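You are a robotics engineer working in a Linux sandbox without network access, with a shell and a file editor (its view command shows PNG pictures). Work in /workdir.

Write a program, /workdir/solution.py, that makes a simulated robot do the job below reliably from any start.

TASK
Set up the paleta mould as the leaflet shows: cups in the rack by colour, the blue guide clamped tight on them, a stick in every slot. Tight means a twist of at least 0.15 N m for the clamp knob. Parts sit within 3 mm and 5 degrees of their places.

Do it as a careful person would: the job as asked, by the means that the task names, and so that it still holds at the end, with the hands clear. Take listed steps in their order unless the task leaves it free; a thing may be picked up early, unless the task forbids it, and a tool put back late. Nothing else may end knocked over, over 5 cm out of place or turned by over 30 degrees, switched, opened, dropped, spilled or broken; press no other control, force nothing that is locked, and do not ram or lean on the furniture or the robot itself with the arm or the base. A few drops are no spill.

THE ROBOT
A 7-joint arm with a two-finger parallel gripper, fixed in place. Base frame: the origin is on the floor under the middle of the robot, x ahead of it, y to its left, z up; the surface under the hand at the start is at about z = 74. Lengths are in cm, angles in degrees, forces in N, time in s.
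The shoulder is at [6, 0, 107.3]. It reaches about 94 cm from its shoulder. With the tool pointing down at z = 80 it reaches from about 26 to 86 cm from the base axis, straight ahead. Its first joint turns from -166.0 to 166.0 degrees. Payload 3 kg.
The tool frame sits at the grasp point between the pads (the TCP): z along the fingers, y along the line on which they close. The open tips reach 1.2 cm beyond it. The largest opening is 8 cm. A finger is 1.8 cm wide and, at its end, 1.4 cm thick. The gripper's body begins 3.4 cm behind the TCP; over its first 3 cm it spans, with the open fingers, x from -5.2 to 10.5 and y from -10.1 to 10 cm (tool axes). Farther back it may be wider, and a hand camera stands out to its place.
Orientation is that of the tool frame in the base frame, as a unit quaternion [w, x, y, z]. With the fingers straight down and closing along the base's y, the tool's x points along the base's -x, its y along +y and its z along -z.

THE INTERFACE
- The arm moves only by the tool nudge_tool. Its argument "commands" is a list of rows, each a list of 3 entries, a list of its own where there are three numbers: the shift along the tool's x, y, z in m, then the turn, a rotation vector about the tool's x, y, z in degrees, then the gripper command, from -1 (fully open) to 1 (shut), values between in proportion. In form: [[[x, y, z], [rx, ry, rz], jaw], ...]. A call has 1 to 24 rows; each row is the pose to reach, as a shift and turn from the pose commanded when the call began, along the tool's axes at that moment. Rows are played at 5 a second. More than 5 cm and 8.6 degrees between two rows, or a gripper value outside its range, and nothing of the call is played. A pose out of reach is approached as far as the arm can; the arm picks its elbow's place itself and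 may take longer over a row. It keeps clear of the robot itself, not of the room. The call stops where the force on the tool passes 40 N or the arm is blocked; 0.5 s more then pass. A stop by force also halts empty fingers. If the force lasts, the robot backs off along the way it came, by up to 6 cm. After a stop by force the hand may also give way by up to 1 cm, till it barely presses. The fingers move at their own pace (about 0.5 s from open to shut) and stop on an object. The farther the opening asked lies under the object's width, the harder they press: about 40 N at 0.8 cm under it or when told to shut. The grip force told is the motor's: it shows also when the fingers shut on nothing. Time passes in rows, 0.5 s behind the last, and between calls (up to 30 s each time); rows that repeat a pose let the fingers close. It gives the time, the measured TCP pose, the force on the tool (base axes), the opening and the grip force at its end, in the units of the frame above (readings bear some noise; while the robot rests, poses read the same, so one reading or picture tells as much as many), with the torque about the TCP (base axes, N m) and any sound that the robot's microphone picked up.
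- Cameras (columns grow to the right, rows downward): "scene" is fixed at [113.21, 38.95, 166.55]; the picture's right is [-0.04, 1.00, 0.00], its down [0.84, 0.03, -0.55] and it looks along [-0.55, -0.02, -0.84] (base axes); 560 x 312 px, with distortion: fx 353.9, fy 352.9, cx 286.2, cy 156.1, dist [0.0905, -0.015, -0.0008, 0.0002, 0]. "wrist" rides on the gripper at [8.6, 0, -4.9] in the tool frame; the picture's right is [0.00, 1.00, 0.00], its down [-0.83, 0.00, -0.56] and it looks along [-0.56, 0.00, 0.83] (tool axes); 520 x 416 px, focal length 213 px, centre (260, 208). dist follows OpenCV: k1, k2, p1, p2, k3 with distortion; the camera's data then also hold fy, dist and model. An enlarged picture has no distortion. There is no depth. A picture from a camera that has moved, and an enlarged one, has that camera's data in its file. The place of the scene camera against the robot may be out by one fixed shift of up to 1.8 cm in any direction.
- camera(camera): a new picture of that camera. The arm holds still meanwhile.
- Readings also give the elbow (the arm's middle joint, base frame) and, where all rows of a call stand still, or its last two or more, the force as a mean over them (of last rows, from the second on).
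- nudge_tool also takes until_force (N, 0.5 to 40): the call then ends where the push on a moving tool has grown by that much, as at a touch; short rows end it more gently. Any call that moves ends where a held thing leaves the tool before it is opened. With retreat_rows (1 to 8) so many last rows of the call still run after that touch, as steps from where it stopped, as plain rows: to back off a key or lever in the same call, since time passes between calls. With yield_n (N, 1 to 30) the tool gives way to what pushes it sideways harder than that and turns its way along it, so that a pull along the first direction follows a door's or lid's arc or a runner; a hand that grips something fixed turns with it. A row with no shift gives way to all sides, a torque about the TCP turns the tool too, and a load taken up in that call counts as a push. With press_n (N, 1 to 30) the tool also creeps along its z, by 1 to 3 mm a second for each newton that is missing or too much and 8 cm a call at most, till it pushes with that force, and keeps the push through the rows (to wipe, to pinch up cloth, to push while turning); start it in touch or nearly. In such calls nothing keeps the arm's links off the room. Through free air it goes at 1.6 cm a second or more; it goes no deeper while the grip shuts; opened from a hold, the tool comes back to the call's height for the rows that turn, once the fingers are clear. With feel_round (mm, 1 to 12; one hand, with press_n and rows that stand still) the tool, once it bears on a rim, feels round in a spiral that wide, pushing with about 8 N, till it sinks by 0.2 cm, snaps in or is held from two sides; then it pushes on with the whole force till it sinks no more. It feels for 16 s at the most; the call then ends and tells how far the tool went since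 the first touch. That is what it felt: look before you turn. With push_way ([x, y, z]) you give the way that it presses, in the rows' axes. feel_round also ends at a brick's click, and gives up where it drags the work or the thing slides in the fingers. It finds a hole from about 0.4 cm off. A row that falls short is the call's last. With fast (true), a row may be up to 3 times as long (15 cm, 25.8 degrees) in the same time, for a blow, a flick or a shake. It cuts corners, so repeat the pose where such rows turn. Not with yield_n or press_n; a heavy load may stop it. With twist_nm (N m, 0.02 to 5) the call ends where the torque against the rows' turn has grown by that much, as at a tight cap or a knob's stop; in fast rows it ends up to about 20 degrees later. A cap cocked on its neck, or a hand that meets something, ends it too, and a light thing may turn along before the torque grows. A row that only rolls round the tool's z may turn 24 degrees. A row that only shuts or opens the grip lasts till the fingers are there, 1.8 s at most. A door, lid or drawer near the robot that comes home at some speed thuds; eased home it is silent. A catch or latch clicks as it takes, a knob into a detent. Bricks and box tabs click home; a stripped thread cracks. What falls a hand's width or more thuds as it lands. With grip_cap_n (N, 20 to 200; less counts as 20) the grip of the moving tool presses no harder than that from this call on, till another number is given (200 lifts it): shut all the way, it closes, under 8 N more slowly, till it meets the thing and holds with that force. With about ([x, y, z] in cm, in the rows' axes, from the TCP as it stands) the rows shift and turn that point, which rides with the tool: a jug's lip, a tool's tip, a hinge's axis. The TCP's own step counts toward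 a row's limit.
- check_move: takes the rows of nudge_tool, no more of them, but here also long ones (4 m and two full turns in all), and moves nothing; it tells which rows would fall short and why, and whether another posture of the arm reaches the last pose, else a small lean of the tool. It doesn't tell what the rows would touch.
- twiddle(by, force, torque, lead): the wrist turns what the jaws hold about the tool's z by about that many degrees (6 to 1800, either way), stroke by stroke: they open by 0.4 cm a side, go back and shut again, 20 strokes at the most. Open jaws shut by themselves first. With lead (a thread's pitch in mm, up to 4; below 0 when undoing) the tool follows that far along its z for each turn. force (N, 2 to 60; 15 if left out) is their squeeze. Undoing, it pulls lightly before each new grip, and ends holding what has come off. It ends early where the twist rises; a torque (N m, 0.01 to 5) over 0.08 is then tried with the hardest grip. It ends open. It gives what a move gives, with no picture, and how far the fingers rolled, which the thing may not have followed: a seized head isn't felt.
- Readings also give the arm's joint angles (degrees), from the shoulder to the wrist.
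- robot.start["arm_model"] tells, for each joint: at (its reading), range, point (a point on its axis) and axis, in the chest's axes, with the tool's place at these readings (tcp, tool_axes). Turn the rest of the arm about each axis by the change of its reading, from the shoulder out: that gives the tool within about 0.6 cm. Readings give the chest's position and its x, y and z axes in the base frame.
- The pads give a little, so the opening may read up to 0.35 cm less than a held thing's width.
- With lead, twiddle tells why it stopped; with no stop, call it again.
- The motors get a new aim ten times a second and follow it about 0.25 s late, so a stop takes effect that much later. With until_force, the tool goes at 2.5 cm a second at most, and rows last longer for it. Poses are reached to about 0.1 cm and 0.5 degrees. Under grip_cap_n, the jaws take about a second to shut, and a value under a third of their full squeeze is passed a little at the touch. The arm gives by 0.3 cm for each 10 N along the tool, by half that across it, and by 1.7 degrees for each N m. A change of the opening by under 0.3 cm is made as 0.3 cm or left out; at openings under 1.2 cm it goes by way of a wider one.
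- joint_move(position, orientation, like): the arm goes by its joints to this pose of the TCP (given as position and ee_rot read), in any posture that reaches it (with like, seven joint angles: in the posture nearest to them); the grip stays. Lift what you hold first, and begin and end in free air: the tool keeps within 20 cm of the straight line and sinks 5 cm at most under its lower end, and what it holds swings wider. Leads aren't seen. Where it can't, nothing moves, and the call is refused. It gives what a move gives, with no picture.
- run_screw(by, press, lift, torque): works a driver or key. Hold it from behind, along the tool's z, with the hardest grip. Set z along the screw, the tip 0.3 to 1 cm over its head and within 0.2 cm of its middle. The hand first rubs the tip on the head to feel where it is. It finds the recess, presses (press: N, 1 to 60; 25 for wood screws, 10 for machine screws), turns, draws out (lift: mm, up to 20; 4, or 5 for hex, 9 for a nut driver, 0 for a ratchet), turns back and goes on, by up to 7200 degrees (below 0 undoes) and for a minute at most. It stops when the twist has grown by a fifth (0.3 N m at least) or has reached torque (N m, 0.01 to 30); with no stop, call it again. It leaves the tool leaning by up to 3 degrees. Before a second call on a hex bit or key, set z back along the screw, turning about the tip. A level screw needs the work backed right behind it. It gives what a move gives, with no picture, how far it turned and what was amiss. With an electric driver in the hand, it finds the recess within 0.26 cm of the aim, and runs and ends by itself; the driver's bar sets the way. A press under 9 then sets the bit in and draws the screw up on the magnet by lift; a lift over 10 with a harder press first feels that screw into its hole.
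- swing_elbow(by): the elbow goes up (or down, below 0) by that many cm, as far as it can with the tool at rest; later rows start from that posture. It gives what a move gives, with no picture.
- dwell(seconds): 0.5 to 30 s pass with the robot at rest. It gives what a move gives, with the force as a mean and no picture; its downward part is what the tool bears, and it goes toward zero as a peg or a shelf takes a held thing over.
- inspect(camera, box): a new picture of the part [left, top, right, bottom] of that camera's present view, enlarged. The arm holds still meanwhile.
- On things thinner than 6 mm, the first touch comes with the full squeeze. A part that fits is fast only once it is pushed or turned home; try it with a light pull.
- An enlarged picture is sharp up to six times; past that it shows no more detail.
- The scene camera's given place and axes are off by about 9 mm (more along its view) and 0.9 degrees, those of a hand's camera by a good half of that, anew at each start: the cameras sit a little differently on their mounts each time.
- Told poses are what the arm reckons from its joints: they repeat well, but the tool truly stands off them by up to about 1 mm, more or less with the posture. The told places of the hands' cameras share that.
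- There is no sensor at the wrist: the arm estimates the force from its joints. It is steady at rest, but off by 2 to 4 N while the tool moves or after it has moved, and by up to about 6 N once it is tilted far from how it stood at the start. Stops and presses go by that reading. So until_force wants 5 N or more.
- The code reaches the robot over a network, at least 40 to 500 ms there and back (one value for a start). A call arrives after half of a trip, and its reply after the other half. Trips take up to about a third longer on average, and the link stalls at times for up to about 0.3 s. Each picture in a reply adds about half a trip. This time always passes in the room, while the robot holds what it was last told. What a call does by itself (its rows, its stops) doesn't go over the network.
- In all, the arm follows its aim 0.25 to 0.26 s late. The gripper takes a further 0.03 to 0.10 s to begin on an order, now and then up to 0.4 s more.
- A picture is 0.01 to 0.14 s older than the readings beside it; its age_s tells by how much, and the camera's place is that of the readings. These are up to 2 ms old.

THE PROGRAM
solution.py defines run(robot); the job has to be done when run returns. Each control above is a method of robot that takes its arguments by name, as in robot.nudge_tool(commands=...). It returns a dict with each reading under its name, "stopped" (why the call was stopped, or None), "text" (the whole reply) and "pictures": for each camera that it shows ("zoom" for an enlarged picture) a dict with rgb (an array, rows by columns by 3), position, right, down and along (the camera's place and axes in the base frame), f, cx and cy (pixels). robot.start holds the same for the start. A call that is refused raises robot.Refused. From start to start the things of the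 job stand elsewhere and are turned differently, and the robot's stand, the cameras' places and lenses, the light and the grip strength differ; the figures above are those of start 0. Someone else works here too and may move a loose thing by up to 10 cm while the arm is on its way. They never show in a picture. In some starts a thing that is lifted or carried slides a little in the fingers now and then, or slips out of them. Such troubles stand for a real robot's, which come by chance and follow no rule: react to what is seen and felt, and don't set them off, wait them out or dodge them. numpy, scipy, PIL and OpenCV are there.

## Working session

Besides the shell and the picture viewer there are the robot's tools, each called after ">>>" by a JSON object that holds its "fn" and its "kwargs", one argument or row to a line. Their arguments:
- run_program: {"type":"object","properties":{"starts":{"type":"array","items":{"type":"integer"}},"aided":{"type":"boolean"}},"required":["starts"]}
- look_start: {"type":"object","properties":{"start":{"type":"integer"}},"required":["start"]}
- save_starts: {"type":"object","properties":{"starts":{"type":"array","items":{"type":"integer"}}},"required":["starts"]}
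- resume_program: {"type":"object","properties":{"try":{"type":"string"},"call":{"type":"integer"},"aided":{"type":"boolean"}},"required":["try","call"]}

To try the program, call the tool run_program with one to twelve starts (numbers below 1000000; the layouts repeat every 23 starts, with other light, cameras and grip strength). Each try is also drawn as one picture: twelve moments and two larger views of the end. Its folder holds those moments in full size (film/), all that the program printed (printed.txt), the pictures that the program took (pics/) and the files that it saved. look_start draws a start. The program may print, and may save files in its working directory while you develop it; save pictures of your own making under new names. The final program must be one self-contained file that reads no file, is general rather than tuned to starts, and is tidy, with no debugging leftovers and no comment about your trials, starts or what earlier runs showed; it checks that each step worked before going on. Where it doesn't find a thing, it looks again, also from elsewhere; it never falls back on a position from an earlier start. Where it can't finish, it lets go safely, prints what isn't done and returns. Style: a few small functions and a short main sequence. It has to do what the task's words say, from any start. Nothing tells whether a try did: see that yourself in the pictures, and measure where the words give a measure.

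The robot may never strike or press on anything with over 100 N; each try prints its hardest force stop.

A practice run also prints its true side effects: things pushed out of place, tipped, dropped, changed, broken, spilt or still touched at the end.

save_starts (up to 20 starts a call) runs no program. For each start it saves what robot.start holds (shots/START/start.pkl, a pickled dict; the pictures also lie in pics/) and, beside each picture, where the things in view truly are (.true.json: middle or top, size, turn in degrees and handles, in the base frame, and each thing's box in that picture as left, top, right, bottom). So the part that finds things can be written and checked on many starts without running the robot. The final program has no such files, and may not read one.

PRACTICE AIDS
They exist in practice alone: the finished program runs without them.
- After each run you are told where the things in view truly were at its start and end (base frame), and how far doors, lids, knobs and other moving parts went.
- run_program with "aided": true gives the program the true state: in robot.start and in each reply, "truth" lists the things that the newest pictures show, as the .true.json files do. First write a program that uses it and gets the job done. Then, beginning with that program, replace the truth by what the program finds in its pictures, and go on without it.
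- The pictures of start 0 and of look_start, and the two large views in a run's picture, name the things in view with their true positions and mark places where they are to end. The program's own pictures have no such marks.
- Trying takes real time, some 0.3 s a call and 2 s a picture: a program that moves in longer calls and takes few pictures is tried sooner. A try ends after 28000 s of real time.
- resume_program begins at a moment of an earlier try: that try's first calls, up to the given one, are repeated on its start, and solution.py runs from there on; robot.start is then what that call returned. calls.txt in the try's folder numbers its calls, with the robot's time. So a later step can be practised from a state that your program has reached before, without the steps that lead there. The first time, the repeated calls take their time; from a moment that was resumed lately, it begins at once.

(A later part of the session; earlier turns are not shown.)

```bash
cd /workdir && cat src/f_things.py src/g_bench.py src/h_find.py
```

```text
# ---------------------------------------------------------------- loose parts

Hold = namedtuple("Hold", "pose width cost final")


class Kind:
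    """A kind of part: its convex bodies, the ways it can lie and how many sides it has that look alike."""

    def __init__(self, name, bodies, rests, sides, cell, least, grip, marks=None):
        self.name, self.bodies, self.sides, self.marks = name, bodies, sides, marks
        self.least, self.grip, self.holds = least, grip, []
        self.boxes = [(corners.min(0), corners.max(0)) for corners, _ in bodies]
        self.corners = np.concatenate([corners for corners, _ in bodies])
        self.low, self.high = self.corners.min(0), self.corners.max(0)
        self.middle = (self.low + self.high) / 2
        self.faces = ConvexHull(self.corners).equations
        points = self.middle + grid(*[np.arange(-k, k + 1) * cell for k in ((self.high - self.middle) / cell + 2).astype(int)]).reshape(-1, 3)
        depth = self.depth(points)
        deep = depth > min(0.2, depth.max() / 2)
        self.inside, self.shell = points[deep], points[(depth < -0.4) & (depth > -0.4 - cell)]
        self.balls = np.concatenate([np.column_stack([points, depth])[deep][::2], np.pad(self.corners[::2], ((0, 0), (0, 1)))])
        self.rests = [shift(*-carry(rest, self.middle)[:2], -carry(rest, self.corners)[:, 2].min()) @ rest for rest in rests]

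    def depth(self, points):
        """How far inside the part the points lie."""
        return -(points @ self.faces[:, :3].T + self.faces[:, 3]).max(-1)

    def add_holds(self, yaw, width, heights, tilts, backs, cost=0.0, final=False):
        """Ways to grip across a width: tilted from the part's axis, and drawn back toward the fingertips."""
        hand = hand_balls(width + 2 * MARGIN)
        for height, tilt, back in itertools.product(heights, tilts, backs):
            for tilt in {tilt, -tilt}:
                pose = downward((0, 0, height), yaw, tilt) @ shift(z=-back)
                bite = max(self.depth(carry(pose, (0, 0, z))) - 0.4 * z for z in (0.2, 0.6, 1.0))
                if bite > 0 and clearance([box(np.eye(4), *corners) for corners in self.boxes], [pose], hand)[0] > 0.25:
                    self.holds.append(Hold(pose, width, cost + 0.2 * back + ramp(bite, 0.6, 0), final))


def lathe(*profile):
    return np.concatenate([ring(radius, radius, z, radius, 24) for radius, z in profile])


def prism(half_x, half_y, radius, *heights):
    return np.concatenate([ring(half_x, half_y, z, radius) for z in heights])


CUP = Kind("cup", [(np.concatenate([ring(0.95, 2.25, 0, 0.3), ring(1.25, 2.55, 8.8, 0.4)]), None)],
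           [turn(), turn(y=91.8), turn(x=91.8), turn(x=180)], sides=2, cell=0.8, least=0.7, grip=20,
           marks=loop(ring(1.1, 2.4, 8.8, 0.25)))
CUP.add_holds(90, 2.5, (7.8, 7.2), (0, 12, 24), (0, 0.6), final=True)
CUP.add_holds(90, 2.5, (7.8, 7.2), (35, 45, 55, 65), (0, 0.6))
CUP.add_holds(0, 5.1, (7.8, 7.2), (0, 12, 24, 35, 45, 55, 65), (0, 0.6), 0.2)
CUP.add_holds(90, 2.4, (2.0, 4.4, 6.5), (60, 75, 90, 105, 120, 135), (0.6, 1.5, 2.1), 0.2)
CUP.add_holds(0, 4.9, (2.0, 4.4, 6.5), (60, 75, 90, 105, 120, 135), (0.3, 0.7), 0.2)
KNOB = Kind("knob", [(lathe((1.3, 0.65), (1.42, 0.85), (1.42, 1.9), (1.25, 2.1)), "black"), (lathe((0.9, 0), (0.9, 0.65)), "brass")],
            [turn(), turn(y=90), turn(x=180)], sides=24, cell=0.5, least=0.55, grip=200)
KNOB.add_holds(0, 2.8, (1.4,), (0,), (0.25,), final=True)
KNOB.add_holds(0, 2.8, (1.4,), (15, 28, 40, 48), (0.25, 0.6), 0.3, final=True)
KNOB.add_holds(0, 2.8, (1.4,), (48, 62, 75, 90, 105, 118, 132, 140, 152, 180), (0.25, 0.6, 1.0), 0.3)
GUIDE = Kind("guide", [(prism(3.4, 15.3, 0.05, -GUIDE_THICK, 0), None), (prism(0.55, 2.2, 0.2, 0, 2.2), None)],
             [turn()], sides=1, cell=1.0, least=0.5, grip=200,
             marks=np.concatenate([loop(ring(0.385, 0.385, 0, 0.385, 10) + dot) for dot in DOTS]))
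GUIDE.add_holds(0, 4.4, (1.5,), (0, 12, 24), (0,), final=True)
GUIDE.add_holds(180, 4.4, (1.5,), (0, 12, 24), (0,), final=True)
STICK = Kind("stick", [(carry(shift(z=STICK_LENGTH / 2) @ turn(y=90), prism(STICK_LENGTH / 2, 0.5, 0.5, -0.1, 0.1)), None)],
             [turn(y=90)], sides=2, cell=0.5, least=0.35, grip=40)
STICK.holds += [Hold(downward((0, y, STICK_LENGTH - 0.3), 90, tilt), 0.2, abs(y), True) for y in (0, 0.3, -0.3) for tilt in (0, 14, -14)]


class Thing:
    """One loose part, and where it is thought to be."""

    def __init__(self, kind, material, pose=None):
        self.kind, self.material, self.pose = kind, material, pose
        self.name = f"{material} cup" if kind is CUP else kind.name
        self.in_hand, self.sure, self.astray, self.done = None, False, False, False

    @property
    def middle(self):
        return carry(self.pose, self.kind.middle)

    def bodies(self, view, pose):
        """Its bodies with their materials, the farthest from the camera first."""
        eye = carry(inv(pose), view.pose[:3, 3])
        return sorted([(corners, material or self.material) for corners, material in self.kind.bodies],
                      key=lambda body: -np.linalg.norm(body[0].mean(0) - eye))

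    def shape(self, view, pose):
        edges = [(silhouette(view, pose, corners), material) for corners, material in self.bodies(view, pose)]
        if self.kind.marks is not None and angle(carry(inv(pose), view.pose[:3, 3]) - self.kind.marks[0, 0], Z) < 75:
            edges.append((self.kind.marks, "dark"))
        return edges


def ground(boxes, points):
    """The height of the highest level top under each point."""
    height = np.zeros(points.shape[:-1])
    for pose, half in boxes:
        over = (np.abs((points - pose[:3, 3]) @ pose[:3, :2]) < half[:2]).all(-1)
        height = np.where(over & (pose[2, 2] > 0.99), np.maximum(height, pose[2, 3] + half[2]), height)
    return height


def evidence(view, material, points):
    """How much the picture shows the material at the points, and where no other cup is in the way."""
    value = view.sample(view.tint(material), points)
    return value, view.sees(points) & (view.sample(view.tint("cup"), points) - value < 0.5)


def agreement(views, thing, pose):
    """From 0 to 1, how well the thing's image at the pose covers its colours; None where no view can tell."""
    middle, span = carry(pose, thing.kind.middle), np.linalg.norm(thing.kind.high - thing.kind.middle) + 1
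    shared = total = 0.0
    for view in views:
        across = unit(np.cross(middle - view.pose[:3, 3], view.pose[:3, 1]))
        down = unit(np.cross(middle - view.pose[:3, 3], across))
        points = middle + grid(*[np.linspace(-span, span, 70)] * 2).reshape(-1, 2) @ [across, down]
        pixels, drawn, near = view.project(points), np.full(len(points), -1), False
        bodies = thing.bodies(view, pose)
        for i, (corners, _) in enumerate(bodies):
            sides = ConvexHull(view.project(carry(pose, corners)), qhull_options="QJ").equations
            outside = (pixels @ sides[:, :2].T + sides[:, 2]).max(1) / view.scale(middle)
            drawn, near = np.where(outside < 0, i, drawn), near | (outside < 0.6)
        open_ = near & evidence(view, thing.material, points)[1]
        if open_.sum() > 0.3 * near.sum():
            for i, (_, material) in enumerate(bodies):
                value, mask = view.sample(view.tint(material), points[open_]), drawn[open_] == i
                shared, total = shared + 2 * value[mask].sum(), total + value.sum() + mask.sum()
    return shared / total if total else None


def settle(views, thing, pose, spread, reaches=(0.8, 0.5, 0.3, 0.2, 0.12)):
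    """Fits a thing to the pictures, with the spread along the base's axes; gives a score and the pose."""
    about = inv(pose) @ shift(*carry(pose, thing.kind.middle))
    pose, _ = fit(views, pose, thing.shape, spread, reaches, about)
    return agreement(views, thing, pose) or 0.0, pose


def search(views, thing, floors, others, middle, half):
    """The score and the pose of the best way a thing could rest within half of the middle."""
    kind, cell = thing.kind, 0.5
    corner = np.array([*middle[:2] - half, BOARD_HEIGHT - TABLE_DROP + cell / 2])
    flat = corner + grid(*[np.arange(0, 2 * half, cell)] * 2, [0.0])[:, :, 0]
    floor = ground(floors, flat)
    space = flat[:, :, None] + np.arange(0, 14, cell)[:, None] * Z
    shown, seen = np.zeros((2, *space.shape[:-1]))
    for view in views:
        value, open_ = evidence(view, thing.material, space)
        shown, seen = shown + value * open_, seen + open_
    filled = (shown / np.maximum(seen, 2)) ** 3 * (space[..., 2] > floor[..., None])
    busy = filled > 0.05
    filled[busy] *= distance_to(others, space[busy]) > 0.5
    heap = cv2.GaussianBlur((filled * (space[..., 2] < floor[..., None] + kind.high.max())).sum(2), (0, 0), 2)
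    peaks = np.argwhere((heap == cv2.dilate(heap, np.ones((9, 9)))) & (heap > 0.2))
    guesses = []
    for peak, rest in itertools.product(peaks[np.argsort(-heap[tuple(peaks.T)])[:5]], kind.rests):
        spots = tuple(np.clip(peak + grid(*[np.arange(-5, 6)] * 2).reshape(-1, 2), 0, len(flat) - 1).T)
        spots = np.column_stack([flat[spots][:, :2], floor[spots]])
        for yaw in np.arange(0, 360 / kind.sides if abs(rest[2, 2]) > 0.9 else 360, 30):
            scores = 0
            for points, sign in ((kind.inside, 1), (kind.shell[::3], -1)):
                cells = np.round((spots[:, None] + carry(turn(z=yaw) @ rest, points) - corner) / cell).astype(int)
                scores = scores + sign * filled[tuple(np.moveaxis(np.clip(cells, 0, np.array(filled.shape) - 1), -1, 0))].mean(-1)
            guesses.append((scores.max(), level(spots[scores.argmax()], yaw) @ rest))
    guesses.sort(key=lambda guess: -guess[0])
    fits = [settle(views, thing, pose, (1, 1, 0.05, 0, 0, 20)) for score, pose in guesses[:14] if score > 0.55 * guesses[0][0]]
    thing.fits = fits
    return max(fits, key=lambda found: found[0], default=(0.0, None))


# ---------------------------------------------------------------- the bench: what stands where, and safe ways between

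class Bench:
    """What is known about the table, and moves that keep clear of it."""

    def __init__(self, robot):
        self.arm = Arm(robot)
        self.rack = self.leaflet = self.holder = None
        self.things, self.views = [], []
        self.held = self.hold = None
        self.log = {}

    def all(self, kind):
        return [thing for thing in self.things if thing.kind is kind]

    def fixtures(self):
        boxes = [box(self.rack, *corners) for corners in [TABLE, BOARD] + RACK_BOXES + SUPPORTS]
        boxes.append(box(self.leaflet @ LEAFLET_FACE, (-LEAFLET_HEIGHT / 2, -LEAFLET_WIDTH / 2, -0.5),
                         (LEAFLET_HEIGHT / 2, LEAFLET_WIDTH / 2, 0.3)))
        boxes.append(box(self.leaflet, (-22, -LEAFLET_WIDTH / 2, 0), (-12, LEAFLET_WIDTH / 2, 20)))
        return boxes + [box(self.holder, *HOLDER)]

    def obstacles(self, without=None):
        return self.fixtures() + [box(thing.pose, *corners) for thing in self.things for corners in thing.kind.boxes
                                  if thing.pose is not None and thing not in (without, self.held)]

    def keep_outs(self):
        """The obstacles, and while a part is unaccounted for, all the room in which it could be."""
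        lost = not self.things or any(thing.pose is None or thing.astray for thing in self.things)
        return self.obstacles() + [box(self.rack, (-14, -55, 0), (30, 45, 11.5))] * lost

    def gaps(self, poses, joints, boxes, opening=None):
        """The gaps that the hand with its load, and the arm, leave at each pose."""
        balls = hand_balls(self.arm.width if opening is None else opening)
        if self.held:
            load = self.held.kind.balls
            balls = np.concatenate([balls, np.column_stack([carry(self.held.in_hand, load[:, :3]), load[:, 3]])])
        return clearance(boxes, poses, balls), self.arm.linkage.clearance(boxes, joints)

    def route(self, goal, height):
        """Three legs to the goal: up to that height, across by the joints, and down."""
        arm = self.arm
        high = [shift(z=max(height - pose[2, 3], 0)) @ pose for pose in (arm.pose, goal)]
        legs = [between(arm.pose, high[0], 3), None, between(high[1], goal, 3)]
        joints, reached = arm.linkage.solve([arm.pose] + legs[0] + [high[1]] + legs[2])
        split = len(legs[0]) + 1
        joints[:split, 6] += np.round((arm.joints[6] - joints[:split, 6]) / 360) * 360
        change = joints[split] - joints[split - 1]
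        count = int((np.abs(change) / [3, 3, 5, 5, 6, 6, 6]).max()) + 1
        across = joints[split - 1] + np.outer(np.arange(1, count + 1) / count, change)
        legs[1] = list(arm.linkage.poses(across[:-1])) + [high[1]]
        return legs, np.concatenate([joints[:split], across, joints[split + 1:]]), reached[split:].all()

    def travel(self, goal):
        """Goes to a pose in free air by the lowest clear way."""
        arm, boxes, best = self.arm, self.keep_outs(), (-99, None)
        lowest = min(arm.pose[2, 3], goal[2, 3])
        for height in lowest + np.array([0, 2, 4, 6, 9, 12, 16, 21, 27, 34, 42]):
            legs, joints, reached = self.route(goal, height)
            hand, links = self.gaps([arm.pose] + sum(legs, []), joints, boxes)
            needed = np.repeat(np.minimum([hand[0] - 0.05, 1.5, hand[-1] - 0.05], 1.5), [len(legs[0]) + 1, len(legs[1]), len(legs[2])])
            spare = min((hand - needed).min(), links.min() - min(3, links[0] - 0.2, links[-1] - 0.2))
            if reached and spare > best[0]:
                best = spare, legs
            if best[0] >= 0:
                break
        if best[0] < -0.7:
            raise Trouble("no clear way for the arm")
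        for leg in best[1]:
            if apart(arm.pose, leg[-1]) > 0.25 or np.linalg.norm(rotvec(inv(arm.pose) @ leg[-1])) > 0.5:
                stop = arm.follow([pose for a, b in zip([arm.pose] + leg, leg) for pose in between(a, b, 4.6, 8)])
                if stop:
                    raise Trouble(f"a move was stopped: {stop}")
                if leg is best[1][1]:
                    arm.raise_elbow()

    def hidden(self, view, thing):
        """Whether something else stands between the camera and a thing."""
        return distance_to(self.obstacles(thing), np.linspace(view.pose[:3, 3], thing.middle, 60)).min() < 0.7

    def bearing(self, point):
        return heading(point - self.arm.linkage.shoulder)

    def view_of(self, point, distance, yaw, lean=0.0):
        """Looks at a point with the hand camera, from as near to the wished stand as the arm can."""
        mount, stands = self.arm.mounts[0], []
        for farther, swing, tilt in itertools.product((0, 4, 9, 16), (0, 20, -20, 45, -45, 80, -80), (0, 12, -12, 26)):
            pose = downward((0, 0, 0), self.bearing(point) + yaw + swing, lean + tilt)
            pose[:3, 3] = point - carry(pose @ mount, (distance + farther) * Z)
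            stands.append((farther / 4 + abs(swing) / 20 + abs(tilt) / 12, pose))
        poses = [pose for _, pose in sorted(stands, key=lambda stand: stand[0])]
        joints, reached = self.arm.linkage.solve(poses)
        hand, links = self.gaps(poses, joints, self.keep_outs())
        good = np.flatnonzero(reached & (hand > 2) & (links > 4))
        if not len(good):
            raise Trouble("no place to look from")
        self.travel(poses[good[0]])
        return self.arm.look()


# ---------------------------------------------------------------- finding everything

RACK_VIEWS = [((8, 0, 3), 28, 0, 0), ((8, -7, 3), 26, 60, 0), ((8, 7, 3), 26, -60, 0), ((6, 0, 3), 30, 0, -22)]
WIDE_VIEWS = [((14, 20, 0), 34, -50, -5), ((14, 16, 0), 34, 50, -5),
              ((5, -28, 3), 34, 65, -5), ((5, -32, 3), 34, 0, -12), ((5, -34, 3), 34, -65, -5)]
FAR_VIEWS = [((x, y, 0), 40, yaw, -8) for x, y in ((15, -45), (20, -5), (15, 40), (-12, 25)) for yaw in (-45, 45)]


def tour(bench, stands):
    for point, distance, yaw, lean in stands:
        yield bench.view_of(carry(bench.rack, point), distance, yaw, lean)


def first_look(bench):
    """Places the board and the leaflet roughly, by the scene camera."""
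    arm = bench.arm
    for height in (116, 128):
        arm.rise(max(height - arm.pose[2, 3], 1))
        scene = arm.look("scene")
        bench.rack = find_board(scene)
        bench.leaflet = None if bench.rack is None else find_leaflet(scene, bench.rack)
        if bench.leaflet is not None:
            bench.holder = bench.rack @ shift(*HOLDER_PLACE)
            return scene
    raise Trouble("the board and the leaflet were not found")


def measure_fixtures(bench, scene):
    """Calibrates both cameras and measures rack, holder and leaflet; gives the guide's pose."""
    arm, rough = bench.arm, bench.rack
    guide, dotted, guesses, close, wide = rough @ shift(*GUIDE_PLACE), [], [], [], []
    for view in tour(bench, RACK_VIEWS + WIDE_VIEWS):
        if not wide:
            balance(view, rough)
        wide.append(view)
        guess = spot_guide(view, guide) if view.sees(carry(guide, DOTS)).mean() > 0.9 else None
        if guess is not None:
            dotted.append(arm.zoom(view, carry(guess, DOTS), 12))
            guesses.append(guess)
        if len(close) < len(RACK_VIEWS):
            close.append(arm.zoom(view, carry(rough, RACK_EDGES), 20))
    guide = calibrate(arm, dotted, guesses)
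    if guide is None:
        return None
    bench.rack, share = fit(close, guide @ inv(shift(*GUIDE_PLACE)), fixed(RACK_EDGES), (1, 1, 0, 0, 0, 1), (0.6, 0.3, 0.15, 0.1))
    if share < 0.45:
        bench.rack = rough
        return None
    arm.skew["scene"] = inv(scene.told) @ bench.rack @ inv(rough) @ scene.pose
    leaflet = bench.rack @ inv(rough) @ bench.leaflet
    align_scene(bench)
    bench.leaflet = fit([scene] + wide[-3:], leaflet, fixed(LEAFLET_EDGES), (2, 2, 0, 0, 0, 4), (2.5, 1.5, 0.8, 0.4))[0]
    bench.holder = fit(wide, bench.rack @ shift(*HOLDER_PLACE), fixed(HOLDER_EDGES), (1, 1, 0, 0, 0, 2), (0.8, 0.4, 0.2))[0]
    bench.views = wide
    bench.log.update(dotted=dotted, close=close, wide=wide, scene=[scene], guide=guide, share=share)
    return guide


def align_scene(bench):
    """Corrects the scene camera's place by the board and the rack."""
    scene = bench.arm.look("scene")
    views = [scene, bench.arm.zoom(scene, carry(bench.rack, RACK_EDGES), 20)]
    seen, _ = fit(views, bench.rack, lambda view, pose: [(BOARD_EDGES, "warm"), (RACK_EDGES, "any")],
                  (2, 2, 3, 1, 1, 1), (1.5, 1, 0.5, 0.3, 0.2))
    bench.arm.skew["scene"] = inv(scene.told) @ bench.rack @ inv(seen) @ scene.pose


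def seek(bench, thing, views, middle, half):
    """Puts a thing where the views show it best, if they do."""
    thing.pose = None
    floors = [box(bench.rack, *corners) for corners in (TABLE, BOARD, RACK_BOXES[1])] + [box(bench.holder, *HOLDER)]
    floors += [box(other.pose, *GUIDE.boxes[0]) for other in bench.things if other.kind is GUIDE and other.pose is not None]
    score, pose = search(views, thing, floors, bench.obstacles()[2:], middle, half)
    note('seek', thing.material, score, None if pose is None else pz(inv(bench.rack) @ pose), np.array([f[0] for f in thing.fits]))
    if score > thing.kind.least:
        thing.pose = pose
    return thing.pose is not None


def locate(bench, thing):
    """Finds a thing from close by: where it was last, else anywhere on the table."""
    arm = bench.arm
    for stands in (None, RACK_VIEWS[1:3] + WIDE_VIEWS, FAR_VIEWS):
        if stands and not seek(bench, thing, list(tour(bench, stands)) + [arm.look("scene")], carry(bench.rack, (8, 0, 0)), 62):
            continue
        for _ in range(2 if thing.pose is not None else 0):
            middle, around = thing.middle, thing.middle + 1.25 * (carry(thing.pose, thing.kind.corners) - thing.middle)
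            wide, close = [], []
            for yaw, lean in ((-55, 0), (0, -25), (55, 0)):
                wide.append(bench.view_of(middle, 22, yaw, lean))
                close.append(arm.zoom(wide[-1], around, 12))
            bench.log.setdefault('located', []).extend(close)
            if seek(bench, thing, close, middle, 7) and np.linalg.norm(thing.middle - middle) < 1.5:
                thing.sure, thing.astray = True, False
                return
            if not seek(bench, thing, wide, middle, 20):
                break
    raise Trouble(f"a {thing.name} was not found")


def survey(bench):
    """Finds the fixtures and lists the loose parts."""
    scene = first_look(bench)
    guide = measure_fixtures(bench, scene)
    if guide is None:
        guide = measure_fixtures(bench, scene)
    if guide is None:
        raise Trouble("the guide and the rack were not found")
    bench.things = [Thing(GUIDE, "blue", guide)] + [Thing(STICK, "any", bench.holder @ shift(x, y)) for x, y in POCKETS]
    loose = [Thing(CUP, colour) for colour in 2 * COLOURS] + [Thing(KNOB, "knob") for _ in STUDS]
    bench.things += loose
    bench.things[0].sure = True
    for thing in loose:
        views, middle = (bench.views[-3:], (5, -33, 0)) if thing.kind is CUP else (bench.views[:-3], (15, 18, 0))
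        seek(bench, thing, views, carry(bench.rack, middle), 32)
        thing.sure = thing.kind is CUP and thing.pose is not None and thing.pose[2, 2] > 0.9
    for thing in loose:
        if thing.pose is None:
            locate(bench, thing)
```

```bash
cd /workdir && cat src/i_plan.py src/j_handle.py src/k_steps.py
```

```text
# ---------------------------------------------------------------- choosing holds

Step = namedtuple("Step", "cost hold tool stop")
REGRIP_COST = 2.5


def strain(bench, tools, opening, boxes):
    """What it costs to put the tool at each pose from above; infinite where the arm can't, or would touch."""
    costs = np.full(len(tools), np.inf)
    live = np.flatnonzero((tools[:, 2, 2] < -0.4) & (np.abs(tools[:, 2, 1]) < 0.15))
    if not len(live):
        return costs
    boxes = [one for one in boxes if distance_to([one], tools[live, :3, 3]).min() < 45]
    near = [one for one in boxes if distance_to([one], tools[live, :3, 3]).min() < 20]
    gap = clearance(near, tools[live], hand_balls(opening))
    live, gap = live[gap > 0.12], gap[gap > 0.12]
    if len(live):
        joints, reached = bench.arm.linkage.solve(tools[live])
        room = bench.arm.linkage.clearance(boxes, joints)
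        cost = (2 * np.exp(-gap / 0.3) + 2 * np.exp(-room / 1.5) + 2 * (1 + tools[live, 2, 2]) + 0.5 * ramp(joints[:, 3], 55, 31)
                + 0.1 * np.abs(joints[:, 6] + 20) / 180)
        costs[live] = np.where(reached & (room > 1), cost, np.inf)
    return costs


def hold_costs(bench, thing, poses, holds, boxes):
    """For each pose of a thing and each hold, the least cost and the tool's pose, over the thing's like sides."""
    sides = np.array([turn(z=360 * k / thing.kind.sides) for k in range(thing.kind.sides)])
    tools = np.asarray(poses)[:, None, None] @ sides @ np.array([hold.pose for hold in holds])[:, None]
    costs, widths = np.empty(tools.shape[:3]), np.array([hold.width for hold in holds])
    for width in set(widths):
        some = tools[:, widths == width]
        costs[:, widths == width] = strain(bench, some.reshape(-1, 4, 4), width + 2 * MARGIN, boxes).reshape(some.shape[:3])
    best = costs.argmin(2)[..., None, None, None]
    return costs.min(2) + [hold.cost for hold in holds], np.take_along_axis(tools, best, 2)[:, :, 0]


def free_spot(bench, thing):
    """The middle of the emptiest level patch within easy reach."""
    boxes = bench.obstacles(thing)
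    points = carry(bench.rack, grid(np.arange(-20, 30, 2.0), np.arange(-50, 50, 2.0), [0.0]).reshape(-1, 3))
    heights = ground(boxes, points[:, None] + ring(6, 6, 0, 6, 8))
    points[:, 2] = heights[:, 0]
    reach = np.linalg.norm((points - bench.arm.linkage.shoulder)[:, :2], axis=1)
    merit = np.minimum(distance_to(boxes[2:], points + 5 * Z), 18) - 0.5 * np.maximum(np.abs(reach - 62) - 6, 0)
    merit -= 0.02 * np.linalg.norm(points - thing.middle, axis=1)
    return points[np.where((np.ptp(heights, axis=1) < 0.1) & (heights[:, 0] > 0), merit, -99).argmax()]


def stops_for(bench, thing):
    """Poses in which a thing may be set down for a new hold; a knob has room to be turned over on the guide."""
    spots = [free_spot(bench, thing)]
    if thing.kind is KNOB:
        spots += [carry(bench.rack, (0, y, GUIDE_TOP)) for y in (-7.0, 7.0)]
    return [level(spot, bench.bearing(spot) + yaw) @ rest for spot in spots for rest in thing.kind.rests if rest[2, 2] > -0.5
            for yaw in np.arange(0, 360 / thing.kind.sides if rest[2, 2] > 0.5 else 360, 45)]


def plan(bench, thing, goal, direct=False):
    """The cheapest first step toward the goal, or None where no hold reaches the thing."""
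    boxes, holds = bench.obstacles(thing), thing.kind.holds
    (here, there), (tools, _) = hold_costs(bench, thing, [thing.pose, goal], holds, boxes)
    there[[not hold.final for hold in holds]] = np.inf
    stops, onward = [goal], there[None]
    if not direct and (here + there).min() > REGRIP_COST and np.isfinite(here).any():
        stops += stops_for(bench, thing)
        costs = hold_costs(bench, thing, stops[1:], holds, boxes)[0]
        for _ in range(4):
            onward = np.vstack([there, costs + (costs + onward.min(0)).min(1)[:, None] + REGRIP_COST])
    stop, hold = np.unravel_index((here + onward).argmin(), onward.shape)
    cost = here[hold] + onward[stop, hold]
    return Step(cost, holds[hold], tools[hold], stops[stop]) if np.isfinite(cost) else None


def aim(bench, thing, pose):
    """Of the like poses of the held thing, the one that the tool brings it to most easily."""
    poses = [pose @ turn(z=360 * k / thing.kind.sides) for k in range(thing.kind.sides)]
    costs = strain(bench, np.array(poses) @ inv(thing.in_hand), bench.arm.width + 2 * MARGIN, bench.obstacles())
    if not np.isfinite(costs.min()):
        raise Trouble(f"the {thing.name} sits badly in the hand")
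    return poses[costs.argmin()]


# ---------------------------------------------------------------- picking up and setting down

def close_up(bench, thing, view=None):
    """An enlarged picture of a thing from where the hand is."""
    view = view or bench.arm.look()
    pose = bench.arm.pose @ thing.in_hand if thing is bench.held else thing.pose
    return bench.arm.zoom(view, carry(pose, thing.kind.corners), 22)


def check_round(bench, thing):
    """Looks at a thing and its neighbours once more, and fails if one of them has moved."""
    view = bench.arm.look()
    for other in bench.all(CUP) + bench.all(KNOB):
        if not other.done and other is not thing and other.pose is not None and np.linalg.norm(other.middle - thing.middle) < 16:
            score = agreement([view], other, other.pose)
            if score is not None and score < 0.3 and not bench.hidden(view, other):
                note('bystander', other.name, score)
                other.astray = True
    score, pose = settle([close_up(bench, thing, view)], thing, thing.pose, (0.7, 0.7, 0.03, 0, 0, 10))
    note('hover', thing.name, round(score, 2), pz(inv(thing.pose) @ pose))
    if score < thing.kind.least:
        thing.astray = True
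    else:
        thing.pose = pose
    if any(other.astray for other in bench.things):
        raise Trouble("something has moved")


def holding(bench):
    return bench.held is not None and bench.arm.width > max(bench.hold.width - 0.9, 0.07)


def check_load(bench):
    """Measures how the held thing sits in the fingers."""
    arm, thing = bench.arm, bench.held
    if not holding(bench):
        raise Trouble(f"the {thing.name} is not in the hand")
    if thing.kind is STICK:
        return
    view = close_up(bench, thing)
    best = (0.0, 0.0, None)
    for slide, swing in ((0, 0), (0.9, 0), (0, 12), (0, -12), (1.8, 0), (0, 28), (0, -28)):
        guess = shift(z=-slide) @ arm.pose @ turn(y=swing) @ thing.in_hand
        pose, share = fit([view], guess, thing.shape, (0.5, 0.05, 0.5, 1, 6, 1), (0.7, 0.4, 0.25, 0.15, 0.1), inv(guess) @ arm.pose)
        best = max(best, (agreement([view], thing, pose) or 0.0, share, pose), key=lambda found: found[0] + found[1])
        if best[0] > thing.kind.least and best[1] > 0.45:
            break
    bench.log.setdefault('loads', []).append(view)
    if best[0] < thing.kind.least - 0.15:
        raise Trouble(f"the {thing.name} sits askew in the hand")
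    note('load', thing.name, best[0], best[1], pz(inv(thing.in_hand) @ inv(arm.pose) @ best[2]), arm.width)
    thing.in_hand = inv(arm.pose) @ best[2]


def height_over(thing, tool):
    """How far the tool has to rise for its fingertips to be well over the thing."""
    return max(carry(thing.pose, thing.kind.corners)[:, 2].max() - tool[2, 3], 0) + 3.5


def pick_up(bench, thing, step):
    arm, hold = bench.arm, inv(thing.pose) @ step.tool
    arm.jaws(step.hold.width + 2 * MARGIN)
    bench.travel(shift(z=height_over(thing, step.tool)) @ step.tool)
    if thing.kind is not STICK:
        check_round(bench, thing)
    tool, thing.sure = thing.pose @ hold, False
    arm.line(shift(z=arm.pose[2, 3] - tool[2, 3] - 1) @ tool)
    if arm.line(tool, 1.0, until_force=12):
        raise Trouble(f"the fingers met something at the {thing.name}")
    arm.jaws(0, grip_cap_n=thing.kind.grip)
    note('grip', arm.width, pz(inv(tool) @ arm.pose))
    bench.held, bench.hold, thing.in_hand = thing, step.hold, inv(hold)
    if not holding(bench) or arm.width > step.hold.width + 0.8:
        bench.held = None
        raise Trouble(f"the {thing.name} was missed")
    arm.rise(3.5, 1.0)
    check_load(bench)


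def bring_over(bench, pose, height):
    """Carries the held thing to a height over the pose and measures the hold there; gives the like pose it chose."""
    thing = bench.held
    pose = aim(bench, thing, pose)
    bench.travel(shift(z=height) @ pose @ inv(thing.in_hand))
    check_load(bench)
    return pose


def lower(bench, pose, force=9):
    """Lowers the held thing straight onto a pose; gives how far short it ended."""
    arm, tool = bench.arm, pose @ inv(bench.held.in_hand)
    start = shift(z=max(arm.pose[2, 3] - tool[2, 3] - 0.3, 0.5)) @ tool
    arm.line(start)
    way = between(start, shift(z=0.5) @ tool, 0.5) + between(shift(z=0.5) @ tool, shift(z=-0.12) @ tool, 0.11)
    stop = arm.follow(way + way[-1:], until_force=force)
    note('lower', bool(stop), pz(inv(tool) @ arm.pose), arm.force)
    if not holding(bench):
        raise Trouble(f"the {bench.held.name} slipped out")
    return arm.pose[2, 3] - tool[2, 3]


def let_go(bench):
    arm, thing = bench.arm, bench.held
    thing.pose, bench.held = arm.pose @ thing.in_hand, None
    arm.jaws(arm.width + 2 * MARGIN + 0.1)
    arm.rise(height_over(thing, arm.pose), 2.0)


def set_down(bench, pose):
    thing = bench.held
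    pose = bring_over(bench, pose, 3)
    lower(bench, pose)
    let_go(bench)
    score, thing.pose = settle([close_up(bench, thing)], thing, pose, (0.7, 0.7, 0.03, 0, 0, 10))
    note('down', round(score, 2), pz(inv(pose) @ thing.pose))
    thing.sure = thing.kind is CUP and score > 0.85


def put_aside(bench):
    """Sets the held thing down on a free spot, in whatever way it can."""
    arm, thing = bench.arm, bench.held
    stops = stops_for(bench, thing)
    costs = strain(bench, np.array(stops) @ inv(thing.in_hand), arm.width + 2 * MARGIN, bench.obstacles())
    pose = stops[costs.argmin()]
    if not np.isfinite(costs.min()):
        spot = free_spot(bench, thing)
        pose = downward(spot, bench.bearing(spot)) @ thing.in_hand
        pose = shift(z=max(spot[2] - carry(pose, thing.kind.corners)[:, 2].min(), 1.4)) @ pose
    bench.travel(shift(z=4) @ pose @ inv(thing.in_hand))
    lower(bench, pose)
    let_go(bench)


def recover(bench, thing):
    """Frees the hand after a step that went wrong."""
    arm = bench.arm
    if holding(bench):
        try:
            put_aside(bench)
        except Trouble:
            if holding(bench):
                raise
    if bench.held:
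        thing.pose, thing.astray, bench.held = arm.pose @ thing.in_hand, True, None
        for other in bench.all(CUP) + bench.all(KNOB):
            other.sure = False
    else:
        arm.jaws(max(arm.opening, arm.width + 2 * MARGIN))
    arm.rise(4)


def install(bench, thing, goal, seat):
    """Brings a thing to its goal, with as many new holds and new tries as that takes."""
    reason = f"the {thing.name} could not be brought to its place"
    for _ in range(10):
        for other in bench.things:
            if other.astray or (other is thing and not thing.sure):
                locate(bench, other)
        step = plan(bench, thing, goal)
        if step is None:
            raise Trouble(f"the {thing.name} is out of reach")
        note('plan', thing.name, round(step.cost, 2), pz(inv(bench.rack) @ thing.pose), 'hold', pz(step.hold.pose), step.hold.width, 'stop', pz(inv(bench.rack) @ step.stop))
        try:
            pick_up(bench, thing, step)
            if step.stop is goal:
                seat(bench, goal)
                thing.done = True
                return
            set_down(bench, step.stop)
        except Trouble as trouble:
            reason = str(trouble)
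            note('TROUBLE', reason, pz(inv(bench.rack) @ bench.arm.pose), bench.arm.width)
            recover(bench, thing)
    raise Trouble(reason)


# ---------------------------------------------------------------- the leaflet's steps

def feed(bench, goal, slack, step, force=9):
    """Lowers the held thing into a fit, trying round about where it catches."""
    for dx, dy in ((0, 0), (0, 0), (1, 0), (-1, 0), (0, 1), (0, -1), (1, 1), (-1, -1), (1, -1), (-1, 1)):
        if lower(bench, goal @ shift(dx * step, dy * step), force) < slack:
            return
        bench.arm.rise(1.2)
        check_load(bench)
    raise Trouble(f"the {bench.held.name} would not go into its place")


def confirm(bench, thing, goal, spread):
    """Checks in a picture that a thing sits at its goal."""
    score, thing.pose = settle([close_up(bench, thing)], thing, goal, spread)
    note('seated', thing.name, round(score, 2), pz(inv(goal) @ thing.pose))


def seat_cup(bench, goal):
    cup = bench.held
    goal = bring_over(bench, goal, 10)
    feed(bench, goal, 1.0, 0.2)
    let_go(bench)
    confirm(bench, cup, goal, (0.3, 0.3, 0.3, 1, 1, 3))
    cup.pose = goal


def fill_rack(bench):
    """Puts in the cups, the easiest first."""
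    places = [(COLOURS[i // 2], bench.rack @ shift(x, y, CUP_SEAT)) for i, (x, y) in enumerate(PLACES)]
    while places:
        pairs = [(cup, i) for cup in bench.all(CUP) for i, (colour, _) in enumerate(places) if cup.material == colour and not cup.done]
        steps = [plan(bench, cup, places[i][1], direct=True) for cup, i in pairs]
        cup, i = pairs[np.argmin([step.cost if step else 99 for step in steps])]
        install(bench, cup, places.pop(i)[1], seat_cup)
    checkpoint(bench, 'cups')


def stud_shape(view, pose):
    stud = lathe((0.3, BLOCK_TOP), (0.3, STUD_TOP - 0.1), (0.2, STUD_TOP))
    return [(silhouette(view, pose, stud + y * Y), "any") for y in STUDS] + [(RACK_EDGES[-8:], "any")]


def seat_guide(bench, goal):
    arm, guide = bench.arm, bench.held
    bring_over(bench, goal, 13)
    view = arm.look()
    views = [arm.zoom(view, carry(bench.rack, outline(5, 1.1, BLOCK_TOP, 0, y)), 15) for y in STUDS]
    rack, share = fit(views, bench.rack, stud_shape, (0.1, 0.1, 0, 0, 0, 0.2), (0.2, 0.12, 0.08))
    note('sight', share, pz(inv(bench.rack) @ rack))
    bench.rack, goal = rack, rack @ shift(z=GUIDE_TOP)
    arm.line(shift(z=3.2) @ goal @ inv(guide.in_hand))
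    check_load(bench)
    feed(bench, goal, 0.3, 0.15)
    let_go(bench)
    confirm(bench, guide, goal, (0.3, 0.3, 0.5, 1, 1, 1))
    guide.pose = goal


def fit_guide(bench):
    install(bench, bench.all(GUIDE)[0], bench.rack @ shift(z=GUIDE_TOP), seat_guide)
    checkpoint(bench, 'guide')


def knob_height(bench, knob, seat):
    """How far over its seat the knob stands on the stud."""
    view = close_up(bench, knob)
    fits = [fit([view], shift(z=z) @ seat, knob.shape, (0.03, 0.03, 0.4, 0, 0, 0), (0.3, 0.2, 0.1)) for z in (0, 0.4, 0.8, 1.2)]
    knob.pose, share = max(fits, key=lambda found: found[1])
    bench.log.setdefault('knobs', []).append(view)
    note('knob height', knob.pose[2, 3] - seat[2, 3], share)
    return knob.pose[2, 3] - seat[2, 3]


def seat_knob(bench, goal):
    """Sets the knob on its stud and screws it down till it is tight."""
    arm, knob = bench.arm, bench.held
    goal = bring_over(bench, goal, 2.5)
    feed(bench, goal, 0.35, 0.2, 6)
    let_go(bench)
    seat, twist = shift(z=bench.rack[2, 3] + GUIDE_TOP - goal[2, 3]) @ goal, KNOB_TWIST
    bench.travel(downward(goal[:3, 3] + 5.5 * Z, bench.bearing(goal[:3, 3]) + 0))
    tool = downward(goal[:3, 3] + 1.65 * Z, bench.bearing(goal[:3, 3]))
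    arm.line(tool, 1.0, until_force=12)
    for _ in range(7):
        reply = arm.note(arm.robot.twiddle(by=1080, lead=1.0, torque=twist))
        arm.opening = arm.width
        note('twiddle', reply['stopped'], reply['fingers rolled'], pz(inv(seat) @ arm.pose), arm.joints)
        down = knob_height(bench, knob, seat) < 0.2
        if reply["stopped"] and "twist" in reply["stopped"]:
            break
    knob.pose = seat
    arm.rise(4)


def clamp_guide(bench):
    for y in STUDS:
        knob = [knob for knob in bench.all(KNOB) if not knob.done][0]
        install(bench, knob, bench.rack @ shift(0, y, STUD_TOP - 0.75), seat_knob)
    checkpoint(bench, 'knobs')


def measure_sticks(bench):
    """Measures how each stick leans in its pocket."""
    middle, points = carry(bench.holder, 7 * Z), carry(bench.holder, [(x, y, z) for x, y in POCKETS for z in (3, STICK_LENGTH)])
    square = (heading(bench.holder[:3, 0]) - bench.bearing(middle) + 90) % 180 - 90
    views = [bench.arm.zoom(bench.view_of(middle, 24, square + yaw, 5), points, 12) for yaw in (-70, -25, 25, 70)]
    for stick in bench.all(STICK):
        fits = [fit(views, stick.pose @ turn(y=lean), stick.shape, (0.1, 0.1, 0.05, 1.5, 1.5, 1), (0.4, 0.25, 0.15, 0.1, 0.07), shift(z=1.5))
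                for lean in (-1.5, 0, 1.5)]
        pose, share = max(fits, key=lambda found: found[1])
        note('stick', share, pz(inv(stick.pose) @ pose))
        stick.pose, stick.sure = pose, share > STICK.least


def find_tip(view, in_hand, slide):
    """The held stick's pose, by where its wood ends against the guide; slide is how far it may have slid lengthwise."""
    pose = view.tool @ in_hand
    end = carry(in_hand, STICK.corners[view.project(carry(pose, STICK.corners))[:, 1].argmin()]) * (1, 0, 1)
    swings = np.arange(-30, 30.1, 0.25)
    wood = view.sample(view.tint("wood"), np.array([carry(view.tool @ turn(y=swing), end) for swing in swings]))
    drop = np.correlate(np.pad(wood, 16, "edge"), np.r_[np.full(16, 1 / 16), 0, np.full(6, -1 / 6), np.zeros(10)])
    pose = view.tool @ turn(y=swings[(drop - 0.01 * np.abs(swings)).argmax()]) @ in_hand
    return fit([view], pose, lambda view, pose: [(silhouette(view, pose, STICK.corners), "warm")],
               (0.1, 0.1, slide, 1, 1, 0.3), (0.3, 0.2, 0.12, 0.08), inv(pose) @ view.tool)


def sight_stick(bench, slot, slide=0.1):
    """Measures the held stick's tip and the slot under it in the same picture; gives the slot's pose."""
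    arm, stick, guide = bench.arm, bench.held, bench.all(GUIDE)[0]
    check_load(bench)
    view = arm.look()
    view = arm.zoom(view, np.concatenate([carry(slot, ring(3, 3, 0, 0)), carry(arm.pose @ stick.in_hand, [-4 * Z, 5 * Z])]))
    seen, marked = fit([view], guide.pose, fixed(GUIDE.marks, "dark"), (0.15, 0.15, 0, 0, 0, 0.1), (0.3, 0.15, 0.1))
    pose, share = find_tip(view, stick.in_hand, slide)
    note('sight stick', marked, pz(inv(guide.pose) @ seen), share, pz(inv(stick.in_hand) @ inv(arm.pose) @ pose), 'tip', carry(inv(seen @ inv(guide.pose) @ slot), pose[:3, 3]))
    bench.log.setdefault('tips', []).append(view)
    stick.in_hand = inv(arm.pose) @ pose
    return seen @ inv(guide.pose) @ slot


def seat_stick(bench, goal):
    arm, stick = bench.arm, bench.held
    goal = aim(bench, stick, goal)
    slot = shift(z=bench.rack[2, 3] + GUIDE_TOP - goal[2, 3]) @ goal
    bench.travel(shift(z=2) @ slot @ inv(stick.in_hand))
    for dx in (0, 0, 0.08, -0.08, 0.16, -0.16):
        for _ in range(4):
            seen = sight_stick(bench, slot) @ shift(dx)
            miss = carry(inv(seen) @ arm.pose, stick.in_hand[:3, 3])
            if abs(miss[0]) < 0.04 and abs(miss[1]) < 0.15 and miss[2] < 1.2:
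                break
            arm.line(shift(z=0.8) @ seen @ inv(stick.in_hand))
        seat = seen @ shift(z=STICK_SEAT - GUIDE_TOP)
        short = lower(bench, seat, 6)
        if short < 3:
            break
        arm.rise(1)
    else:
        raise Trouble("a stick would not go into its slot")
    let_go(bench)
    stick.pose = seat
    view = close_up(bench, stick)
    bench.log.setdefault('placed', []).append(view)


def set_sticks(bench):
    measure_sticks(bench)
    checkpoint(bench, 'sticks')
    for stick, (x, y) in zip(bench.all(STICK), PLACES):
        install(bench, stick, bench.rack @ shift(x, y, STICK_SEAT), seat_stick)
```

```bash
cd /workdir && cat dev/dbg.py dev/t7.py dev/t6.py dev/lib.py dev/o6.py dev/mk; ls runs | tail -20; du -sh runs; df -h . | tail -1; free -m; nproc
```

```text
def pz(P): return np.r_[P[:3,3],rotvec(P)].round(2)
OUT = []
BLOB = None
def note(*a):
    if OUT:
        print('[%d]' % OUT[1].n, *[round(float(x), 2) if isinstance(x, (float, np.floating)) else x for x in a], file=OUT[0], flush=True)

KNOWN = {'stopped', 't', 'position', 'force', 'mean force', 'wrist_torque', 'width', 'grip_force', 'fingers rolled', 'strokes', 'pictures', 'text', 'truth', 'chest position', 'chest axes', 'elbow', 'joint angles', 'ee_rot'}
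class Counted:
    def __init__(self, robot): self.r, self.n, self.truth, self.truths = robot, 0, None, []
    def __getattr__(self, k):
        f = getattr(self.r, k)
        if not callable(f) or k == 'Refused': return f
        def g(**kw):
            self.n += 1
            r = f(**kw)
            if r.get('truth'): self.truth = r['truth']; self.truths.append((self.n, r['truth']))
            extra = {x: r[x] for x in r if x not in KNOWN}
            stop = r.get('stopped')
            if extra or (stop and 'as was asked' not in stop and 'twist at' not in stop): note('  !', k, 't=%.1f' % r.get('t', 0), stop and stop[:110], extra, r.get('position'), r.get('width'))
            return r
        return g

def dump(bench):
    import pickle
    arm = bench.arm
    strip = lambda v: {k: x for k, x in v.__dict__.items() if k not in ('arm', 'tints')}
    L = {k: [strip(v) for v in x] if isinstance(x, list) and x and isinstance(x[0], View) else x for k, x in bench.log.items()}
    pickle.dump(dict(L, truths=OUT[1].truths, skew=arm.skew, gain=arm.gain, mounts=arm.mounts, rack=bench.rack, leaflet=bench.leaflet, holder=bench.holder,
                     things=[(t.kind.name, t.material, t.pose, t.done) for t in bench.things]), open('log.pkl', 'wb'))

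def debug_run(robot, job):
    import traceback, time
    np.set_printoptions(suppress=True, linewidth=200, precision=2)
    robot = Counted(robot)
    OUT[:] = [open('out.txt', 'w'), robot]
    START[:] = [robot.start]
    bench = restore(robot, BLOB) if BLOB and robot.start.get('t', 1) > 0 else Bench(robot)
    try:
        job(bench)
        note('END cpu', time.process_time())
    except Exception as e:
        note(traceback.format_exc())
        print('EXC', repr(e)[:150])
    finally:
        dump(bench)

def checkpoint(bench, name):
    import pickle
    arm = bench.arm
    kinds = {k.name: k for k in (CUP, KNOB, GUIDE, STICK)}
    pickle.dump(dict(n=OUT[1].n, start={k: v for k, v in START[0].items() if k != 'pictures'},
                     arm={k: v for k, v in arm.__dict__.items() if k not in ('robot', 'linkage')},
                     bench={k: v for k, v in bench.__dict__.items() if k not in ('arm', 'things', 'views', 'log', 'held', 'hold')},
                     things=[dict(t.__dict__, kind=t.kind.name, fits=None) for t in bench.things]), open(name + '.cp', 'wb'))
    note('CHECKPOINT', name)

START = []
def restore(robot, blob):
    import pickle, base64
    D = pickle.loads(base64.b64decode(blob))
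    START[:] = [D['start']]
    kinds = {k.name: k for k in (CUP, KNOB, GUIDE, STICK)}
    arm = Arm.__new__(Arm); arm.__dict__.update(D['arm']); arm.robot = robot; arm.linkage = Linkage(D['start'])
    bench = Bench.__new__(Bench); bench.__dict__.update(D['bench']); bench.arm, bench.log, bench.held, bench.hold, bench.views = arm, {}, None, None, []
    bench.things = []
    for d in D['things']:
        t = Thing(kinds[d['kind']], d['material']); t.__dict__.update(d, kind=kinds[d['kind']]); bench.things.append(t)
    robot.n = D['n']
    return bench

def job(bench):
    if not bench.things:
        survey(bench)
        note('rack', pz(bench.rack), 'guide', pz(bench.log['guide']), bench.log['share'], pz(bench.arm.skew['wrist']))
    if not all(t.done for t in bench.all(CUP)): fill_rack(bench)
    bench.things[0].sure = True
    if not bench.things[0].done: fit_guide(bench)
    if not all(t.done for t in bench.all(KNOB)): clamp_guide(bench)
    set_sticks(bench)
    bench.arm.rise(12)

def run(robot):
    debug_run(robot, job)

def job(bench):
    arm = bench.arm
    arm.note(arm.robot.dwell(seconds=0.5))
    arm.opening = arm.width
    for s, (x, y) in zip(bench.all(STICK), PLACES): s.pose = bench.rack @ shift(x, y, STICK_SEAT)
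    S = bench.log.setdefault('shots', [])
    for p, d, yaw, lean in [((0, 0, 9), 24, 0, 10), ((0, -7, 9), 22, 60, 0), ((0, 7, 9), 22, -60, 0), ((0, 0, 9), 24, 180, 0)]:
        v = bench.view_of(carry(bench.rack, p), d, yaw, lean)
        S.append(arm.zoom(v, carry(bench.rack, RACK_EDGES), 20))
    pose, sh = fit(S, bench.rack, fixed(RACK_EDGES[-8:]), (.3, .3, 0, 0, 0, .5), (.4, .2, .1))
    note('rack', pz(inv(bench.rack) @ pose), sh)
    G = bench.rack @ shift(z=GUIDE_TOP)
    pose, sh = fit(S, G, fixed(GUIDE.marks, 'dark'), (.3, .3, .1, 0, 0, .5), (.4, .2, .1))
    note('guide', pz(inv(G) @ pose), sh)
    r = arm.robot.camera(camera='scene')
    note(r['truth'])

def run(robot):
    debug_run(robot, job)
import glob, pickle, json, sys, numpy as np, cv2
np.set_printoptions(suppress=True,linewidth=170,precision=2)
for f in sorted(glob.glob('/workdir/src/[a-y]_*.py')): exec(compile(open(f).read(),f,'exec'))
sys.path.insert(0,'/workdir/dev')
import shots
class Still:
    def __init__(s,n): s.start=shots.start(n)
def true_rack(n):
    o,U,V=shots.board(n); return level(o+[0,0,75.2],heading(V))
def draw(im,view,pose,edges,c=(255,0,255),k=1):
    for e in (view.project(carry(pose,edges))+.5)*k-.5:
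        if np.abs(e).max()<5000: cv2.line(im,tuple((e[0]*16).astype(int)),tuple((e[1]*16).astype(int)),c,1,cv2.LINE_AA,4)
def big(view,k=1): return cv2.resize(view.rgb,None,fx=k,fy=k,interpolation=cv2.INTER_CUBIC if k>=1 else cv2.INTER_AREA)
def save(ims,cols,name='a'):
    h=max(i.shape[0] for i in ims); w=max(i.shape[1] for i in ims)
    ims=[np.pad(i,((0,h-i.shape[0]),(0,w-i.shape[1]),(0,0))) for i in ims]
    while len(ims)%cols: ims.append(np.zeros_like(ims[0]))
    cv2.imwrite(f'/workdir/v/{name}.png',np.vstack([np.hstack(ims[i:i+cols]) for i in range(0,len(ims),cols)])[...,::-1])
def pz(P): return np.r_[P[:3,3],rotvec(P)].round(2)
def note(*a): print(*a)
def load(path):
    L=pickle.load(open(path,'rb'))
    class A: pass
    arm=A(); arm.skew=L['skew']; arm.gain=L['gain']; arm.mounts=L['mounts']
    def mk(d):
        v=View.__new__(View); v.__dict__.update(d); v.arm=arm; v.tints={}; return v
    for k,x in list(L.items()):
        if isinstance(x,list) and x and isinstance(x[0],dict) and 'rgb' in x[0]: L[k]=[mk(d) for d in x]
    L['arm']=arm
    return L
import sys; sys.path.insert(0,'/workdir/dev')
from lib import *
L=load(sys.argv[1]+'/log.pkl')
vs=eval(sys.argv[2]); k=float(sys.argv[4]) if len(sys.argv)>4 else 1
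save([big(v,k) for v in vs],int(sys.argv[3]))
#!/bin/sh
# usage: mk job [checkpoint file]
cd /workdir && cat src/[a-y]_*.py dev/dbg.py dev/$1.py > solution.py
if [ -n "$2" ]; then echo "BLOB = '$(base64 -w0 $2)'" >> solution.py; python3 -c "import pickle;print('call',pickle.load(open('$2','rb'))['n'])"; fi
python3 -c "import solution"
009_start8
009_start9
010_start1
011_start1
012_start1
012_start2
013_start1
014_start1
015_start1
016_start1
017_start1
018_start1
019_start1
020_start1
021_start10
021_start2
021_start3
021_start4
021_start5
021_start6
995M	runs
/dev/vda        252G  2.5G   79G   4% /
               total        used        free      shared  buff/cache   available
Mem:            3984         306        3736          13         131        3678
Swap:              0           0           0
2
```

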